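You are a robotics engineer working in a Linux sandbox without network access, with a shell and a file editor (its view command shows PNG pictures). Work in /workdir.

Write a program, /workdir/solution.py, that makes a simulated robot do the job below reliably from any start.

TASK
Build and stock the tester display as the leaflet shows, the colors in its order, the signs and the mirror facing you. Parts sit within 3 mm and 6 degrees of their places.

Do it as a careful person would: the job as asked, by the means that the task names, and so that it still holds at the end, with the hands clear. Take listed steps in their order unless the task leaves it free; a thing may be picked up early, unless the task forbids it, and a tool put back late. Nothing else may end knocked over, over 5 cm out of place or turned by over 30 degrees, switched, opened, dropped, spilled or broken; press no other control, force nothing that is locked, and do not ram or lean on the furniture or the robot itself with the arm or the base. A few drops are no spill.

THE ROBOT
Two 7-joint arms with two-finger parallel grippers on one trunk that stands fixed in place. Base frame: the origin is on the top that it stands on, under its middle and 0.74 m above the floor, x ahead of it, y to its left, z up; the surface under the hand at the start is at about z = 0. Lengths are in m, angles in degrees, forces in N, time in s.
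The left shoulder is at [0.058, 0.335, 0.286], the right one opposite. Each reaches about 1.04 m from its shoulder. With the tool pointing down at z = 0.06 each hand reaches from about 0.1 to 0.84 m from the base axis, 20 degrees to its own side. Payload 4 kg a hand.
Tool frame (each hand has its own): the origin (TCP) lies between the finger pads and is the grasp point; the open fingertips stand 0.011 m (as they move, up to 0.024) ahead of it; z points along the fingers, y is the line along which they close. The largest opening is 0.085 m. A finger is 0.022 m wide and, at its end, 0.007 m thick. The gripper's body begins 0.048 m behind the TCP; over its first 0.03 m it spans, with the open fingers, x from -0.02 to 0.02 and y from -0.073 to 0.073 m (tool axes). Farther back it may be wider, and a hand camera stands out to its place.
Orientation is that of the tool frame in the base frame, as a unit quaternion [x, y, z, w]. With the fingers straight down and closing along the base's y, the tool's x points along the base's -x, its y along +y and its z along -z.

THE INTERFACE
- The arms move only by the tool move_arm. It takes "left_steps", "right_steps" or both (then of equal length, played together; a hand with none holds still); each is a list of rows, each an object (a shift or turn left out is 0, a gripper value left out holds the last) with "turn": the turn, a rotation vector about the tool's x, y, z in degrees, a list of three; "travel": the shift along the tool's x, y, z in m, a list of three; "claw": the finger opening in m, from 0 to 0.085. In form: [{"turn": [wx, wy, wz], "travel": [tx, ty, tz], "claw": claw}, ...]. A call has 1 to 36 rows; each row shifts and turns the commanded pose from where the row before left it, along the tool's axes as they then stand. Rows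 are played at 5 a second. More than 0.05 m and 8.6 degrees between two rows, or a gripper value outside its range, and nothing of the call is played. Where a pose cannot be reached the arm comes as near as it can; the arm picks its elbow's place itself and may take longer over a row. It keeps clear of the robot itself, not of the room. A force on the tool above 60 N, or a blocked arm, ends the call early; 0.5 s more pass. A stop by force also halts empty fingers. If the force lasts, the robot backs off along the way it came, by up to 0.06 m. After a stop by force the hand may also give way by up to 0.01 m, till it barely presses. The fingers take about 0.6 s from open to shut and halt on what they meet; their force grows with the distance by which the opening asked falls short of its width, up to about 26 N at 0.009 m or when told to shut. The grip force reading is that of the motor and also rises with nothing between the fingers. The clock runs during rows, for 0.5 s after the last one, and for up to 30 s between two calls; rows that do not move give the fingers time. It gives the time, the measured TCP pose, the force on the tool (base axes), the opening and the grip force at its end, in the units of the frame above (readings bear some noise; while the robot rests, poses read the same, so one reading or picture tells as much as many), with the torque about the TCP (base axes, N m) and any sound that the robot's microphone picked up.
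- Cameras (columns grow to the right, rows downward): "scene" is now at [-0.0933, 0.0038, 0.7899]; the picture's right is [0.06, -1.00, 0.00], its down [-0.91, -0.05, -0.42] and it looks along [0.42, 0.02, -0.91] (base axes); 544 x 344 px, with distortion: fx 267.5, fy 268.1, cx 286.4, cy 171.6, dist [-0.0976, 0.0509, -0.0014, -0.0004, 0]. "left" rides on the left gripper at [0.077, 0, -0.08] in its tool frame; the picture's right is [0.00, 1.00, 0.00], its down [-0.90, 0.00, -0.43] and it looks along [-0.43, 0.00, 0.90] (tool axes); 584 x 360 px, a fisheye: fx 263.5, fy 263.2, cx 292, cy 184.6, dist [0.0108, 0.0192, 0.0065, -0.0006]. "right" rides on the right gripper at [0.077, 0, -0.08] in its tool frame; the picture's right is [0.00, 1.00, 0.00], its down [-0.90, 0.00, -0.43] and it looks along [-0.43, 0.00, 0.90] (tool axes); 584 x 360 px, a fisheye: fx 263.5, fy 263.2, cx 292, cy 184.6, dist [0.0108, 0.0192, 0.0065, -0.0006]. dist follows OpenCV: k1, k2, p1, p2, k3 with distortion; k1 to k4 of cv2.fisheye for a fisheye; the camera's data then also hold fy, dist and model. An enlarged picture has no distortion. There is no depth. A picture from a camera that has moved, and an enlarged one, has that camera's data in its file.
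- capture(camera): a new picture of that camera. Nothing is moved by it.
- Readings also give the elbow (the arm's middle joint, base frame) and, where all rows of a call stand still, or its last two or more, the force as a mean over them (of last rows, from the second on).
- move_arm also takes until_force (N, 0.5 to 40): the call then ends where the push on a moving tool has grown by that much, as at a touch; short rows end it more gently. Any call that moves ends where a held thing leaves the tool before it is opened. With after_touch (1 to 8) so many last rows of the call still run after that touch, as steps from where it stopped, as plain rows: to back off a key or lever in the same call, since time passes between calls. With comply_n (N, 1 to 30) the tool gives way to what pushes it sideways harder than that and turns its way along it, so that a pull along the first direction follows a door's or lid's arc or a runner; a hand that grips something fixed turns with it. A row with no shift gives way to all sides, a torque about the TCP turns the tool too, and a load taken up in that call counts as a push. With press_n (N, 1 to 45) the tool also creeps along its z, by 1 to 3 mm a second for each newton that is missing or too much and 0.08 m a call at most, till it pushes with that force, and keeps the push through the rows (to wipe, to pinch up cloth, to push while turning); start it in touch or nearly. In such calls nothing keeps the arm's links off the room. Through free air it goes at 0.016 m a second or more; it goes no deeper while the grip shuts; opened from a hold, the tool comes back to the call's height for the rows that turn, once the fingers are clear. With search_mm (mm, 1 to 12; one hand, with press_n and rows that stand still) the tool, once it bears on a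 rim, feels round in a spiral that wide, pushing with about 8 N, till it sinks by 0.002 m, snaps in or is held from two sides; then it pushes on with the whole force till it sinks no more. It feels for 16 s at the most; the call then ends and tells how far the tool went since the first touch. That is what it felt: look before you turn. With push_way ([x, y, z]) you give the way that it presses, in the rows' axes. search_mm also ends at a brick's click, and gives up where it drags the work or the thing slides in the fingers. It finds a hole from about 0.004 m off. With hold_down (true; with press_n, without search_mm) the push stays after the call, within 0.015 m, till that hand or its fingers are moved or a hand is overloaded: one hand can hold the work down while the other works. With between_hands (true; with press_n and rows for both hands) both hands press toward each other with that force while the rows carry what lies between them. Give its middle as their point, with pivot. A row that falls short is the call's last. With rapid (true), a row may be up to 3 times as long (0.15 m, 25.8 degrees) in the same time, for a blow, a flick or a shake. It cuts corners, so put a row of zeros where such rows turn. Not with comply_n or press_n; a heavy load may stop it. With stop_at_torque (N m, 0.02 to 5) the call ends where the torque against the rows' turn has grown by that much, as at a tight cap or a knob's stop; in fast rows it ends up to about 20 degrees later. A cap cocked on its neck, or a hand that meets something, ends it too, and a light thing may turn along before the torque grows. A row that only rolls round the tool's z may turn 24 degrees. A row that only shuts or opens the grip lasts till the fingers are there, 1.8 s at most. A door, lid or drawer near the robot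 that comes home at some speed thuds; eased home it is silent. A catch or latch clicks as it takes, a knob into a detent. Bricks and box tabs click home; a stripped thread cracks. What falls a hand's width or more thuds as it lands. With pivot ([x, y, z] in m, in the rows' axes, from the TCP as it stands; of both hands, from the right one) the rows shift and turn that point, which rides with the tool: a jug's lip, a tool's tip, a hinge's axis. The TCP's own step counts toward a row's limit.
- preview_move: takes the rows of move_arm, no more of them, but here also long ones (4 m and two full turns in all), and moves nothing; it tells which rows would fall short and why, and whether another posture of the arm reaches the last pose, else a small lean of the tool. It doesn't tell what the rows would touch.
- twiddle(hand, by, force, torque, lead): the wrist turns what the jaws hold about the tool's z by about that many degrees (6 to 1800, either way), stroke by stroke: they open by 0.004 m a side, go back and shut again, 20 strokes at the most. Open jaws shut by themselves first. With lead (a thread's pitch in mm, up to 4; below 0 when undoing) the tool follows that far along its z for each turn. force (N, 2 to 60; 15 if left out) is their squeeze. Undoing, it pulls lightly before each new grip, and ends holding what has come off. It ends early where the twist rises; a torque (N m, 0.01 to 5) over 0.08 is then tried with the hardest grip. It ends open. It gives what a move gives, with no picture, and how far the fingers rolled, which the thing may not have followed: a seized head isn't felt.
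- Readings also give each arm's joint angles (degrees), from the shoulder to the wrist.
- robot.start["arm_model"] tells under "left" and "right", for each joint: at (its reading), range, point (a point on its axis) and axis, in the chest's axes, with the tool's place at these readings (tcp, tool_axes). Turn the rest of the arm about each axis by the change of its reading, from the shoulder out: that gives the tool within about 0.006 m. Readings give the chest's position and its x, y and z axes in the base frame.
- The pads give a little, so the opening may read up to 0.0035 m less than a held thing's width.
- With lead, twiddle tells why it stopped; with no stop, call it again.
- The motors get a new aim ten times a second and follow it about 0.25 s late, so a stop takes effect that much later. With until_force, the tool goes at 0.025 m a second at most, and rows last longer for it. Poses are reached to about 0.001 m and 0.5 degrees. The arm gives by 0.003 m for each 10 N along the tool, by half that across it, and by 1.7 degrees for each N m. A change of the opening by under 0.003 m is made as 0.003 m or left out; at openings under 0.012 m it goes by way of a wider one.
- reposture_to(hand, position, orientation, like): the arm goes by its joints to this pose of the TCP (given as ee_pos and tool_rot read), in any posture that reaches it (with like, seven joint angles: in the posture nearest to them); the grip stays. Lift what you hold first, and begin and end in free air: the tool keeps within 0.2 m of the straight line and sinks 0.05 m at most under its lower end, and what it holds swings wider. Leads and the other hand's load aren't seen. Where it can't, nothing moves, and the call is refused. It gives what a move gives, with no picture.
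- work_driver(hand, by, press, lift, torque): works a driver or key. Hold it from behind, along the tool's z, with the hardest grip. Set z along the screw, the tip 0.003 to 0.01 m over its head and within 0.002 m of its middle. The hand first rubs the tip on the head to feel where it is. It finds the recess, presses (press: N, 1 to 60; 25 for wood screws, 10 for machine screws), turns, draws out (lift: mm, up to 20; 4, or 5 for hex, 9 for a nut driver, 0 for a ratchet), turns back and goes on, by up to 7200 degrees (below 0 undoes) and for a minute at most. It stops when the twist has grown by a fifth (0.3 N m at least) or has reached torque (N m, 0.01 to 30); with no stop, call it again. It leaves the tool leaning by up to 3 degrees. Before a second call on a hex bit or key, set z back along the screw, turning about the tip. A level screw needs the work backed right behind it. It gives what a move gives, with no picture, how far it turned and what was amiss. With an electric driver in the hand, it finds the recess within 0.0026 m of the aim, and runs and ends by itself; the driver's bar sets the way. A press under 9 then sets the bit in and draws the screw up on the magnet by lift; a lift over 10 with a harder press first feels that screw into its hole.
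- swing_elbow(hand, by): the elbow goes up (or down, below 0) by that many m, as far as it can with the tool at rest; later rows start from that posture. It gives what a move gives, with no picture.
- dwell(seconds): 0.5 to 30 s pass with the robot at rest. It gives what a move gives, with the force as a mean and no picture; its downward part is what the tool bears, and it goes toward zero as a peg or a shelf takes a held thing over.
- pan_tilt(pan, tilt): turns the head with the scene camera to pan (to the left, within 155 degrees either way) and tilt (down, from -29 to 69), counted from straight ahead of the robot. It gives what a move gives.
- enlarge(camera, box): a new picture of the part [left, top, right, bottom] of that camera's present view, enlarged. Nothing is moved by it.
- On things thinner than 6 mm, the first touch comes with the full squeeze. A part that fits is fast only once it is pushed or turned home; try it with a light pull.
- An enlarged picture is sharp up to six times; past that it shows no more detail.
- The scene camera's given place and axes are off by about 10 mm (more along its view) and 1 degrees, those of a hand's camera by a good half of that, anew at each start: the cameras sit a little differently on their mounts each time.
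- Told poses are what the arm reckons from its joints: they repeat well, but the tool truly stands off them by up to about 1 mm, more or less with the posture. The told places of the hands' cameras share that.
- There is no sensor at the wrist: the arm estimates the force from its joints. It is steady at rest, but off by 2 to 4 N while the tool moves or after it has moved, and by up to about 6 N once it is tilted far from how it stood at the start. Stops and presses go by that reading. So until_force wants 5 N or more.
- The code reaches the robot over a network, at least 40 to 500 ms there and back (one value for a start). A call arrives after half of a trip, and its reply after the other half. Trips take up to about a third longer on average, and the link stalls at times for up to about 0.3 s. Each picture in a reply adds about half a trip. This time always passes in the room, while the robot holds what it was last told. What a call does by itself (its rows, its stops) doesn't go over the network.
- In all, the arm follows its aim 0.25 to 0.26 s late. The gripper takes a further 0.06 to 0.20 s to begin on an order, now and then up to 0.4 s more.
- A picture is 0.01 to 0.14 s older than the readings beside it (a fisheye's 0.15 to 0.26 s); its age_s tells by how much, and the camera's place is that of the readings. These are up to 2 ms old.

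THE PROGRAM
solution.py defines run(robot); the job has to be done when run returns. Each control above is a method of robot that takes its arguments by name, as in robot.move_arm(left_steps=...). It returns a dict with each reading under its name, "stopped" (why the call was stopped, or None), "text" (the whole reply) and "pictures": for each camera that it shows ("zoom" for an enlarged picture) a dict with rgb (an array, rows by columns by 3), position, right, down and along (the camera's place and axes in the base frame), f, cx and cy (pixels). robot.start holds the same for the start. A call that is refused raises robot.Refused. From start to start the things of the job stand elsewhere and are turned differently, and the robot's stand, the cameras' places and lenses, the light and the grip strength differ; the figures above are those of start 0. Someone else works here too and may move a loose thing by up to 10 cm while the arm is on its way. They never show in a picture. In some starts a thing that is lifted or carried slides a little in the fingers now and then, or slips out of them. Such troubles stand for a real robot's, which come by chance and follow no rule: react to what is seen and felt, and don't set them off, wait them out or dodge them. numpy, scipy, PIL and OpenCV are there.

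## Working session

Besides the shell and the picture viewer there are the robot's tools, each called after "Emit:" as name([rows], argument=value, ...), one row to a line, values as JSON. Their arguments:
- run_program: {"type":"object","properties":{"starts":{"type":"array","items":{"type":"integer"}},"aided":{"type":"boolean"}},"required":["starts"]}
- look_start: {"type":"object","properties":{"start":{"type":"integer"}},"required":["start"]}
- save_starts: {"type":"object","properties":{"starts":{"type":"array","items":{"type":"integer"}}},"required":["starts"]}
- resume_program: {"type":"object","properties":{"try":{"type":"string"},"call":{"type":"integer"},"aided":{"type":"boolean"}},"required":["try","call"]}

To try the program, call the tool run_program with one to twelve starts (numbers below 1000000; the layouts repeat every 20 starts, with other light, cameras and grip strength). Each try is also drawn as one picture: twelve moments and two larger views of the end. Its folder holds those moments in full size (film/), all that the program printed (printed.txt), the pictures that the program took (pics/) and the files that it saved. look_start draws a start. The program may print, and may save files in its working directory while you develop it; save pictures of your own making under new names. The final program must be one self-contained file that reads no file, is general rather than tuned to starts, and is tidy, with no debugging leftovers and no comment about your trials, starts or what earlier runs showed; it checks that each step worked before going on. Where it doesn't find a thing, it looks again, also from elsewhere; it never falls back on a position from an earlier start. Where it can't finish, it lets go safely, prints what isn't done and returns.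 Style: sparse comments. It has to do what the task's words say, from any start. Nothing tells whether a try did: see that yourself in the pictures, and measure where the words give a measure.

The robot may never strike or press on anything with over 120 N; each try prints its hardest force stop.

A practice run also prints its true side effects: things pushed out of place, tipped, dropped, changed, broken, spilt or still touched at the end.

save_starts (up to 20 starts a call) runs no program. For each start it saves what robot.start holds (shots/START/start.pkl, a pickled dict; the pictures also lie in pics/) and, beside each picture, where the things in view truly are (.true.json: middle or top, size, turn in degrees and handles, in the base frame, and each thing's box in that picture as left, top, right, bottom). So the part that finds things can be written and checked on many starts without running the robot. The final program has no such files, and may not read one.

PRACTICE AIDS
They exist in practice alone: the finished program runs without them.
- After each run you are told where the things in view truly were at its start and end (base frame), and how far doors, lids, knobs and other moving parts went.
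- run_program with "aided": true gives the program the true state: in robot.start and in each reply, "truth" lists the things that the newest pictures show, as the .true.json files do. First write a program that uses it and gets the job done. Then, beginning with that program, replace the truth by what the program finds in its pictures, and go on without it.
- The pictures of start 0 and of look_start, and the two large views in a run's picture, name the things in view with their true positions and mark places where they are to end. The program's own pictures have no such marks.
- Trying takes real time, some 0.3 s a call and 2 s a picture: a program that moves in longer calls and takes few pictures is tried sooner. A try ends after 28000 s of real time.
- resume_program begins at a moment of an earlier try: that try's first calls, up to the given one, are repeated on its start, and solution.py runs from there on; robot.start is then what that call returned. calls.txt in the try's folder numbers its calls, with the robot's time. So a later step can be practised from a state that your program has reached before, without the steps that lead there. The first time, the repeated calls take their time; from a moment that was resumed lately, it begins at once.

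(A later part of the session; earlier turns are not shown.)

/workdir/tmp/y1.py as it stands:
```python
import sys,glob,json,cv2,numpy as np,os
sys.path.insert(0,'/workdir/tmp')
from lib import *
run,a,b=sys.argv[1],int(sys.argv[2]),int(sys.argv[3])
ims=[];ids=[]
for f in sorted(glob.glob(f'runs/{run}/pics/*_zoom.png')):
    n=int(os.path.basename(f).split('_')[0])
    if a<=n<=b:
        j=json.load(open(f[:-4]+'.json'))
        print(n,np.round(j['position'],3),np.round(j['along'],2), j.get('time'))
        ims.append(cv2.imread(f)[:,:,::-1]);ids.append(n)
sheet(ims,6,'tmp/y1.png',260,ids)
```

```bash
cd /workdir && for s in 9000 9008 9009 9010; do echo "## $s"; grep -B5 -A8 "TROUBLE" runs/035_start$s/notes.txt | cut -c1-170 | grep -v "^  line\|^  tray"; done
```

```text
## 9000
  look 0 0.98 [355.02 391.12   4.54  -0.02  -0.05  92.28]
  width 52.0 [-45.8  43.1 -47.9 132.6  66.4  33.8 -57.7]
  hold 0.98 [-0.61 -0.69  0.16  0.41 -0.08 -0.16]
  -- insert ['left', 'tester tier'] after call 133 log 133 wall 267 cpu 13 sim 218
   [135] stopped: stopped in row 6 (left hand): the held thing left the tool; the comman
TROUBLE the tester tier left the fingers
  display 0.83 [ 1.  1.  0. -0.  0. -0.]
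  upright 1.0 against 1.0 0.3
  sought 1.0 [355.64 393.42  12.22] lean 0.1 [-0. -0.  1.]
  grip left yaw -177 90 lean 0 0 w 0.052000000000000005 [-0.   0.  15.7] [-45.  42. -48. 133.  64.  33. -57.] [ -0.  37. -53. 115.  40.  48.  14.]
  look 0 0.98 [355.78 393.35   4.49  -0.09  -0.11  92.76]
  look 0 0.98 [355.71 393.79   4.45  -0.04  -0.08  92.74]
--
== install ['pot 3'] after call 357 log 357 wall 805 cpu 44 sim 618
  grip right yaw -180 0 lean 10 10 w 0.04 [ 1.56  0.   23.4 ] [  38.   41.  -49.  130.   43.   30. -119.] [ 33.  42. -46. 107.  53.  51.  71.]
  look 0 0.74 [ 96.66 -25.01   2.13   0.34  -0.14 180.  ]
  look 0 0.91 [  95.91  -25.51    0.48   -0.27    0.25 -180.  ]
  look 0 0.03 [  96.86  -27.95    0.49   -0.27    0.26 -180.  ]
TROUBLE the pot 3 is not where it was
  display 0.56 [ 1.  1.  0.  0. -0. -0.]
  found header sign 1.0 [ 454.02 -179.26    4.26   -0.     -0.     -0.42]
  found pot 3 0.86 [ 27.65 -92.95   3.83  -0.    -0.01  -0.  ]
  grip right yaw 75 0 lean 0 0 w 0.04 [ 0.    0.   23.53] [ 59.  37. -53. 143.  69.  31.  84.] [ 29.  44. -45. 101.  39.  51.  89.]
  reposture right [ 81.5 -18.9  84.7 103.2  19.1  79.4 119.3] [  27.63  -92.94  270.   -109.57  142.8    -0.01]
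  look 0 0.79 [ 28.5  -93.37   2.38   0.1   -0.24  75.  ]
  look 0 0.89 [ 28.   -93.09   0.51   0.05  -0.26  75.  ]
  look 0 0.9 [ 27.48 -93.5    0.07   0.04  -0.19  75.  ]
## 9008
== install ['pot 2'] after call 290 log 290 wall 675 cpu 30 sim 512
  grip right yaw 135 0 lean 20 20 w 0.04 [ 3.08  0.   22.99] [-60.  41. -48. 140.  36.  35. -64.] [ 41.  39. -50. 122.  69.  54.  42.]
  look 0 0.96 [ 221.25 -373.65    4.75   -0.09   -0.04  135.  ]
  look 0 0.96 [ 221.81 -374.19    4.86    0.02   -0.15  135.  ]
  look 0 0.02 [ 221.36 -372.47    4.75    0.03   -0.16  135.  ]
TROUBLE the pot 2 is not where it was
  display 0.5 [ 1.  1.  0.  0. -0. -0.]
  found pot 2 0.94 [ 221.84 -310.97    3.92   -0.     -0.02    0.  ]
  found header sign 1.0 [ 403.53 -294.      4.02    0.03   -0.04    2.19]
  grip right yaw -135 0 lean 20 20 w 0.04 [ 3.08  0.   22.99] [-12.  41. -49. 141.  50.  45. -37.] [ 41.  39. -50. 122.  69.  54.  42.]
  look 0 0.92 [ 221.76 -311.33    4.55    0.      0.07 -135.  ]
  look 0 0.94 [ 222.18 -311.21    4.67   -0.09    0.09 -135.  ]
  look 0 0.94 [ 222.18 -311.17    4.29   -0.09    0.1  -135.  ]
  width 39.0 [-10.5  40.7 -44.4 140.   50.3  43.  -34. ]
## 9009
  look 0 0.98 [290.26 419.77   5.22  -0.09  -0.15  94.85]
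  look 0 0.96 [290.42 419.25   4.75  -0.04  -0.13  94.87]
  look 0 0.99 [290.41 419.26   4.56   0.02  -0.1   94.89]
  width 52.0 [-41.   37.3 -30.3 133.1  41.1  30.3 -28.8]
   [103] stopped: stopped in row 5 (left hand): the held thing left the tool; the comman
TROUBLE the pot tier left the fingers
  display 0.81 [ 0.99 -2.    0.   -0.    0.   -0.  ]
  reposture left [-74.3 -40.5 -44.9 122.  -19.   76.8 146.6] [ 402.87  419.6   292.26   -0.   -155.     -0.  ]
  upright 1.0 against 1.0 0.5
  sought 1.0 [290.5  419.11  12.83] lean 0.0 [ 0. -0.  1.]
  grip left yaw -175 90 lean 10 10 w 0.052000000000000005 [ 0.36 -0.   15.67] [-51.  42. -47. 134.  53.  39. -44.] [ 26.  42. -47. 117.  43.  52. -11.]
  reposture left [-126.6  -45.6  -62.1  105.   -29.9   95.4  -71.2] [305.85 420.36 270.   178.77   7.69 -15.65]
--
== install ['pot 3'] after call 349 log 349 wall 857 cpu 51 sim 671
  grip right yaw 135 0 lean 0 0 w 0.04 [-0.   -0.   23.53] [ 49.  38. -52. 139.  64.  33. 160.] [ 25.  39. -50. 115.  42.  46.  80.]
  look 0 0.79 [ 75.37 -68.97   2.59   0.18  -0.12 135.  ]
  look 0 0.88 [ 75.47 -68.91   0.74   0.07  -0.29 135.  ]
  look 0 0.01 [ 73.46 -70.91   0.73   0.07  -0.29 135.  ]
TROUBLE the pot 3 is not where it was
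  reposture right [  56.4   27.5  -38.3  138.    41.2   25.2 -175.1] [ 360.   -450.    320.     90.    155.88   -0.  ]
  display 0.56 [ 1.01 -2.   -0.   -0.   -0.   -0.  ]
  found pot 3 0.88 [151.01 -60.62   3.83  -0.    -0.02   0.  ]
  found header sign 1.0 [ 402.53 -242.61    4.14    0.01   -0.03    3.31]
  grip right yaw 0 0 lean 0 0 w 0.04 [-0.   -0.   23.53] [ 35.  39. -51. 135.  61.  34.  45.] [ 25.  39. -50. 115.  42.  46.  80.]
  look 0 0.81 [152.61 -61.28   2.48  -0.05  -0.25  -0.  ]
  look 0 0.89 [152.6  -61.05   1.17  -0.    -0.17  -0.  ]
  look 0 0.9 [152.71 -60.82   0.84  -0.01  -0.15  -0.  ]
## 9010
  down 6.0 [-0.    0.36 -0.52 -0.38 -0.56  0.01] [-0.8  0.6  1.8]
  seated 0.9 [ 0.32  0.78  0.14  0.63 -0.19  0.  ] 0.9
== install ['pot 1'] after call 305 log 305 wall 870 cpu 30 sim 683
  grip right yaw -90 -61 lean 25 25 w 0.04 [-3.8  -0.   22.69] [ 50.  69. -32.  50.  24.  44.  19.] [  8.  52. -39. 101.   9.  32.  78.]
  look 0 0.04 [368.62 373.76   3.99   0.01   0.01 -90.  ]
TROUBLE the pot 1 is not where it was
  display 0.5 [ 3.94  4.06 -0.02  0.    0.01  2.  ]
  found pot 1 0.94 [ 166.18 -129.21    3.99   -0.01   -0.01   -0.  ]
  found pot 2 0.95 [ 165.44 -201.45    4.     -0.01   -0.01   -0.  ]
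  found pot 3 0.9 [ 75.9  -69.29   3.87  -0.    -0.01  -0.  ]
  found header sign 1.0 [ 351.11 -130.88    4.31   -0.02    0.02   -1.42]
  grip right yaw -75 14 lean 5 5 w 0.04 [ 0.78  0.   23.5 ] [ 29.  38. -52. 142.  63.  36. -30.] [ 57.  52. -39.  79.  40.  61.  90.]
  look 0 0.9 [ 168.9  -129.01    5.06    0.15    0.08  -90.  ]
  look 0 0.94 [ 168.43 -129.58    5.31    0.21    0.    -90.  ]
--
== install ['pot 3'] after call 368 log 368 wall 1042 cpu 44 sim 832
  grip right yaw 135 0 lean 0 0 w 0.04 [ 0.   -0.   23.53] [ 49.  38. -52. 139.  65.  32. 160.] [ 43.  44. -45. 101.  39.  51.  75.]
  look 0 0.86 [ 79.29 -71.46   2.78  -0.02  -0.03 135.  ]
  look 0 0.77 [ 79.13 -71.08   1.24  -0.13   0.07 135.  ]
  look 0 0.0 [ 80.66 -68.81   1.16  -0.12   0.07 135.  ]
TROUBLE the pot 3 is not where it was
  reposture right [  54.7   27.7  -39.8  138.    42.2   26.2 -175.3] [ 360.   -450.    320.     90.    155.88   -0.  ]
  display 0.51 [ 3.99  1.04 -0.02 -0.    0.    0.  ]
  found pot 3 0.9 [  37.2  -117.99    3.85   -0.01   -0.01    0.  ]
  found header sign 1.0 [ 351.13 -130.74    4.33   -0.03    0.02   -1.36]
  grip right yaw 105 0 lean 5 5 w 0.04 [-0.78 -0.   23.5 ] [ 59.  37. -53. 143.  61.  34. 121.] [ 40.  45. -44. 100.  32.  51.  83.]
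  look 0 0.89 [  40.85 -120.8     2.64    0.08   -0.04  105.  ]
  look 0 0.83 [  40.9  -120.7     1.2    -0.11    0.05  105.  ]
  look 0 0.92 [  40.54 -120.64    1.38   -0.14    0.12  105.  ]
```

```bash
cd /workdir && cat > tmp/y6.py <<'E'
import glob,re,os,numpy as np,collections
n=collections.Counter(); S=collections.defaultdict(list)
for d in sorted(glob.glob('/workdir/runs/0[1-3]*_start*')):
    k=int(os.path.basename(d)[:3])
    if k<14 or k in(27,28,29,30,32,34): continue
    f=d+'/notes.txt' if os.path.exists(d+'/notes.txt') else d+'/printed.txt'
    part=None; ev=[]
    for l in open(f):
        if l.startswith('== install') and "'" in l: part=l.split("'")[1]; kind=re.sub(r' \d','',part).replace('left ','').replace('right ','').replace('pot tier','tier').replace('tester tier','tier'); n[kind]+=1
        w=l.split()
        if w and w[0]=='hold' and part:
            v=np.array(re.search(r'\[([-\d. e+]+)\]',l).group(1).split(),float)
            s=np.hypot(v[0],v[2])
            if s>2.2: S[kind].append(round(float(s),1)); ev.append(f'{part}:{s:.0f}')
        if 'left the tool' in l: S[kind].append('OUT'); ev.append(f'{part}:OUT(r{l.split("row ")[1].split()[0]})')
    if ev: print(os.path.basename(d),' '.join(ev))
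for k in n: print(k,n[k],S[k])
E
python tmp/y6.py; python tmp/y1.py 035_start9016 84 125 >/dev/null
```

```text
015_start11 header sign:4
015_start15 tester 1:3
015_start6 left side:7 header sign:7
015_start7 tester 4:2
016_start24 header sign:4 header sign:3
016_start25 pot 2:2 header sign:OUT(r9) header sign:13 header sign:13
016_start29 header sign:7 header sign:4 header sign:4 header sign:6 header sign:4
016_start30 pot 1:5 header sign:13 header sign:13
016_start36 small sign:5 header sign:3 header sign:16 header sign:7 header sign:11 header sign:5 header sign:16 header sign:3
016_start38 left side:5 tester tier:4
016_start39 tester tier:7
018_start42 right side:9
018_start43 header sign:4
018_start47 right side:7 pot 1:OUT(r5) header sign:3
018_start51 tester tier:5
018_start52 tester 1:3 small sign:5 header sign:3
019_start49 header sign:2
020_start1004 pot 2:OUT(r10)
020_start1005 right side:5 pot 1:4
020_start1013 pot tier:6 mirror:5 small sign:4
020_start1014 header sign:3
020_start1015 left side:4 right side:7 small sign:6 header sign:3
020_start1017 left side:6 pot tier:4 small sign:4 header sign:3
020_start1018 pot 3:3 pot 3:3
020_start1019 header sign:2
026_start2004 header sign:4
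026_start4012 header sign:6 header sign:3
026_start5018 right side:3
026_start6015 left side:3 mirror:5 small sign:4 header sign:4
026_start6017 tester tier:6 pot 2:OUT(r4) pot 3:6 header sign:3
031_start7000 pot 2:3
031_start7010 header sign:3
031_start7012 pot tier:4
031_start7013 right side:7 tester tier:OUT(r5) pot 1:OUT(r5) header sign:3
031_start7014 tester 2:4
031_start7015 tester tier:OUT(r6) tester 2:2 pot 3:5
033_start8004 small sign:5 small sign:3
033_start8011 left side:4
035_start9000 tester tier:OUT(r6) pot 3:3
035_start9004 right side:5 tester 3:3 small sign:4 header sign:3
035_start9009 left side:7 pot tier:OUT(r5)
035_start9010 header sign:3
035_start9011 small sign:5
035_start9012 tester tier:5
035_start9013 tester 2:3
035_start9014 pot tier:3
035_start9015 tester 3:2
035_start9016 right side:OUT(r21)
side 167 [7.2, 4.5, 9.4, 6.6, 4.8, 3.6, 6.6, 6.0, 2.8, 2.8, 7.3, 4.3, 4.8, 7.4, 'OUT']
tier 164 [3.9, 7.0, 5.1, 5.6, 3.6, 6.0, 4.4, 'OUT', 'OUT', 'OUT', 'OUT', 5.4, 3.5]
mirror 83 [5.3, 5.3]
tester 328 [2.8, 2.3, 2.7, 4.5, 2.5, 3.0, 2.8, 2.3]
pot 246 [2.3, 5.3, 'OUT', 'OUT', 3.8, 2.6, 2.6, 'OUT', 6.4, 3.1, 'OUT', 4.9, 3.3]
small sign 83 [5.2, 5.1, 3.8, 6.2, 3.8, 4.0, 4.8, 2.7, 3.7, 4.9]
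header sign 82 [3.6, 6.6, 4.2, 2.8, 'OUT', 12.9, 13.2, 7.5, 4.3, 4.0, 5.8, 4.0, 13.4, 13.1, 3.0, 15.6, 6.8, 10.6, 4.7, 15.7, 2.9, 3.6, 2.9, 3.1, 2.3, 2.8, 2.8, 3.1, 2.3, 4.0, 5.8, 2.5, 4.0, 2.9, 2.5, 3.0, 3.5, 3.0]
```

View /workdir/tmp/y1.png

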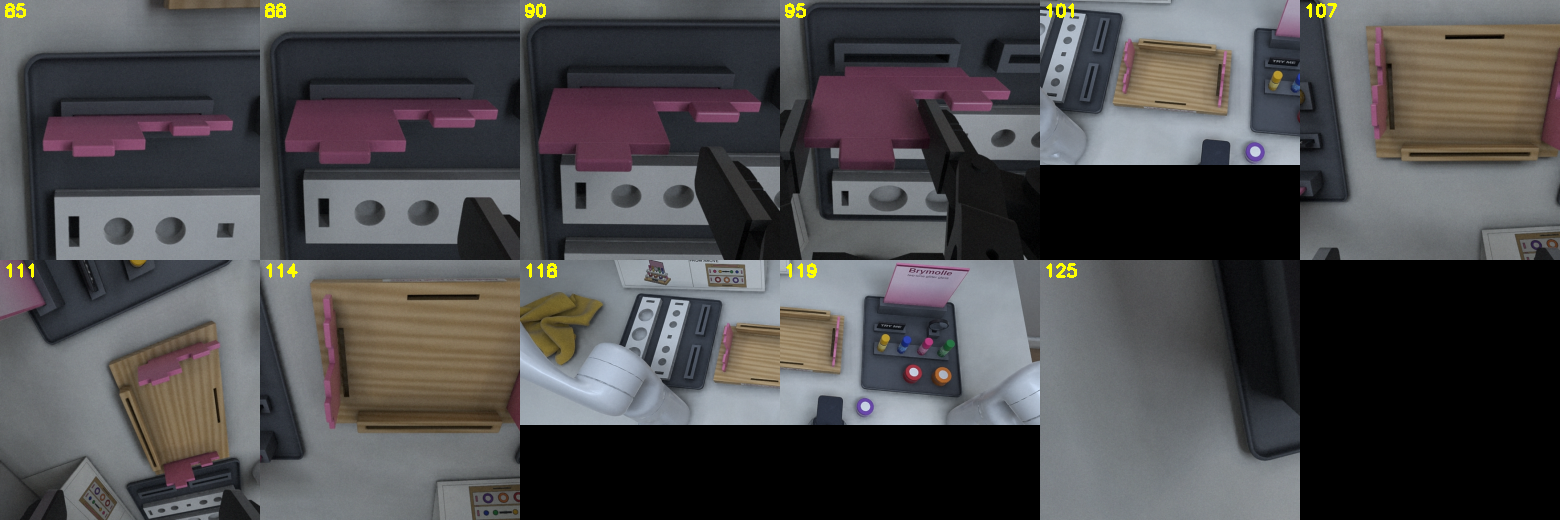

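```bash
cd /workdir && ls && wc -l src/* && cat build.sh final.sh && cat src/c_look.py
```

```text
build.sh
final.sh
pics
runs
shots
solution.py
solution_v11_final.py
src
src_v1
src_v10
src_v11
src_v12
src_v2
src_v3
src_v4
src_v5
src_v6
src_v7
src_v8
src_v9
src_v9b
start0
tmp
  394 src/a_geom.py
  356 src/b_parts.py
  252 src/c_arm.py
  140 src/c_look.py
  692 src/d_job.py
   95 src/z_dev.py
 1929 total
#!/bin/sh
cd /workdir && cat src/a_geom.py src/b_parts.py src/c_arm.py src/c_look.py src/d_job.py $1 src/z_dev.py > solution.py && python -m pyflakes solution.py 2>/dev/null; python -c "import ast;ast.parse(open('/workdir/solution.py').read())"
#!/bin/sh
# the tidy build: no notes, no dev wrapper
cd /workdir && cat src/a_geom.py src/b_parts.py src/c_arm.py src/c_look.py src/d_job.py | grep -v -E "^\s*(if .*: )?note\(" > ${1:-solution.py} && python -c "import ast,sys;ast.parse(open('${1:-solution.py}').read())" && ! grep -n -E "note\(|show\(" ${1:-solution.py}
# ---------------------------------------------------------------- finding things

def spread(*values):
    """Three lengths in mm and three angles in degrees."""
    return np.array(values) * np.r_[[MM] * 3, [DEG] * 3]


def settle_together(pictures, members, pivot, sigma, reaches):
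    """The move that lays (shape, pose, what may hide it) members on their edges, and the share
    of these that were met. sigma is how far they may be off, in the axes of pivot."""
    def posed(picture, pose):
        to_camera, local = inv(picture.pose) @ pivot, inv(pivot) @ pose
        return lambda x: to_camera @ nudge(x) @ local
    x, share = fit([(picture, shape, posed(picture, pose), blockers)
                    for picture in pictures for shape, pose, blockers in members], sigma, reaches)
    return pivot @ nudge(x) @ inv(pivot), share


def settle(picture, shapes, pose, sigma, blockers=(), reaches=(12, 6, 3, 2)):
    """Refines one thing's pose."""
    move, share = settle_together([picture], [(shape, pose, blockers) for shape in shapes],
                                  frame(pose[:3, 3]), sigma, reaches)
    return move @ pose, share


def best_of(fits):
    """Of (pose, share) pairs the first one, unless another is clearly better."""
    best = max(fits, key=lambda found: found[1])
    return fits[0] if fits[0][1] > best[1] - 0.02 else best


def on_colour(picture, rule, marks, taken=(), least=0.75):
    """A test for sweep: the marks lie on the right colour, and off the things already known."""
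    def allowed(pose, offsets):
        good = np.ones(len(offsets), bool)
        if rule is not None:
            at = picture.pixels(carry(pose, marks) + offsets[:, None])
            good = (picture.sample(picture.cue(rule), at, 0) * picture.inside(at)).mean(1) > least
        for shape, place in taken:
            low, high = shape.hull.min(0), shape.hull.max(0)
            local = carry(inv(place), carry(pose, marks.mean(0)) + offsets)
            good &= ~((local > low - 4 * MM) & (local < high + 4 * MM)).all(1)
        return good
    return allowed


def spot(picture, part, around, span, known):
    """Where in the picture the part stands upright, and how well it fits there."""
    shape = part.shape.above(part.sunk)
    marks = part.marks if part.mask else shape.hull.mean(0)[None]
    pose, score = sweep(picture, shape, spun(shift(*around[:2], TRAY_FLOOR), part.headings),
                        patch(span, 2.5 * MM), 2.5 * MM, (), on_colour(picture, part.mask, marks, known))
    if score < 0.25:
        return pose, 0.0
    turning = 3 if len(part.headings) > 1 else 0.01
    return settle(picture, part.showing, pose, spread(4, 4, 1, 0.2, 0.2, turning), known, (4, 3, 2))


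def spot_fallen(pictures, part, around, known, trays):
    """The pose of a part that lies anyhow near a point, and the share of its edges met."""
    def fitted(pose, pictures, reaches, tilt=10):
        members = [(shape, pose, known + trays) for shape in part.shapes]
        move, share = settle_together(pictures, members, frame(carry(pose, part.middle)),
                                      spread(10, 10, 15, tilt, tilt, 10), reaches)
        return move @ pose, share

    def merit(found):
        pose, share = found
        middle = carry(pose, part.middle)
        if any(np.linalg.norm(middle - carry(place, part.middle)) < 15 * MM for _, place in known):
            return -np.inf
        return (share - 0.4) * sum(len(picture.outline(shape, inv(picture.pose) @ pose, known + trays)[0])
                                   for picture in pictures for shape in part.shapes)

    starts = [pose for pose in (part.pose, part.home) if pose is not None]
    offsets = patch(0.11, 4 * MM) + (*around, TRAY_FLOOR)
    for picture in pictures[:2] if part.mask else ():
        allowed = on_colour(picture, part.mask, part.marks, known, 0.45)
        rough = [sweep(picture, part.shape, poses, offsets, 4 * MM, allowed=allowed, grain=10)
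                 for poses in part.tumbles()]
        starts += [fitted(pose, [picture], (24, 12, 6))[0]
                   for pose, _ in heapq.nlargest(16, rough, key=lambda found: found[1])]
    best = max((fitted(pose, pictures, (18, 10, 5, 3, 2)) for pose in starts), key=merit)
    if lean(best[0]) < 20:   # from above, a slight lean is hard to tell from none
        upright = level(best[0] @ frame(part.middle)) @ frame(-part.middle)
        upright = fitted(upright, pictures, (10, 5, 3, 2), tilt=0.1)
        note('  upright', round(upright[1], 2), 'against', round(best[1], 2), round(lean(best[0]), 1))
        best = upright if upright[1] > best[1] - 0.15 else best
    return best if merit(best) > 0 else (best[0], 0.0)


def in_fingers(pictures, part, tool, hold, span):
    """The pose of a held part, which may have slid or swung, and the share of its edges met."""
    def fitted(pose):
        def off_the_pads(shape):
            x, y, z = carry(inv(tool) @ pose, shape.edges[:, :3]).T
            return shape.only((np.abs(x) > 15 * MM) | (np.abs(y) < span / 2 - 2 * MM)
                              | (z > fingertip(span) + 5 * MM))
        move, share = settle_together(pictures, [(off_the_pads(shape), pose, ()) for shape in part.shapes],
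                                      tool, spread(*part.slack), (12, 6, 3, 2))
        return move @ pose, share

    return best_of([fitted(shift(z=-slide * MM) @ tool @ turn(Y, swing) @ hold)
                    for slide, swing in itertools.product(part.slides, part.swings)])


def read_leaflet(picture):
    """The hues of the testers and of the pots, each from left to right, in the view from above."""
    _, s, v = np.moveaxis(hsv(cv2.GaussianBlur(picture.rgb, (0, 0), 0.7)), -1, 0)
    paper = cv2.dilate(cv2.blur(v, (5, 5)), np.ones((41, 41)))
    ink = np.uint8((s > 0.25) | (v < 0.6 * paper))
    ink = cv2.morphologyEx(ink, cv2.MORPH_CLOSE, np.ones((3, 3)))
    board = np.float32([(80, 130), (-80, 130), (-80, -130), (80, -130)])
    spots = [circle(4, STEP_X, y, 8) for y in TESTER_WELLS]
    spots += [circle(15, -STEP_X, y, 8) for y in POT_WELLS]
    blanks = np.array([(x, y) for x in (-47, -11, 11, 47) for y in (-90, -30, 30, 90)]
                      + [(-STEP_X, y) for y in POT_WELLS])
    for contour in cv2.findContours(ink, cv2.RETR_LIST, cv2.CHAIN_APPROX_SIMPLE)[0]:
        if cv2.contourArea(contour) < 1500:
            continue
        outline = cv2.convexHull(contour)
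        quad = np.float32(cv2.approxPolyDP(outline, 0.03 * cv2.arcLength(outline, True), True))[:, 0]
        if len(quad) != 4:
            continue
        if cv2.contourArea(quad, True) > 0:
            quad = quad[::-1]
        for first in range(4):
            turned = np.roll(quad, -first, 0)
            mapping = cv2.getPerspectiveTransform(board, turned)

            def colours(points, mapping=mapping):
                at = cv2.perspectiveTransform(np.float32(points)[None], mapping)[0]
                return np.stack([picture.sample(picture.rgb[..., k], at) for k in range(3)], -1)
            dots = hsv(np.array([np.median(colours(points), 0) for points in spots])[None])[0]
            white = hsv(colours(blanks)[None])[0, :, 1] < 0.2
            if dots[:, 1].min() > 0.35 and white.mean() > 0.85:
                return dots[:, 0].tolist()
    return None
```

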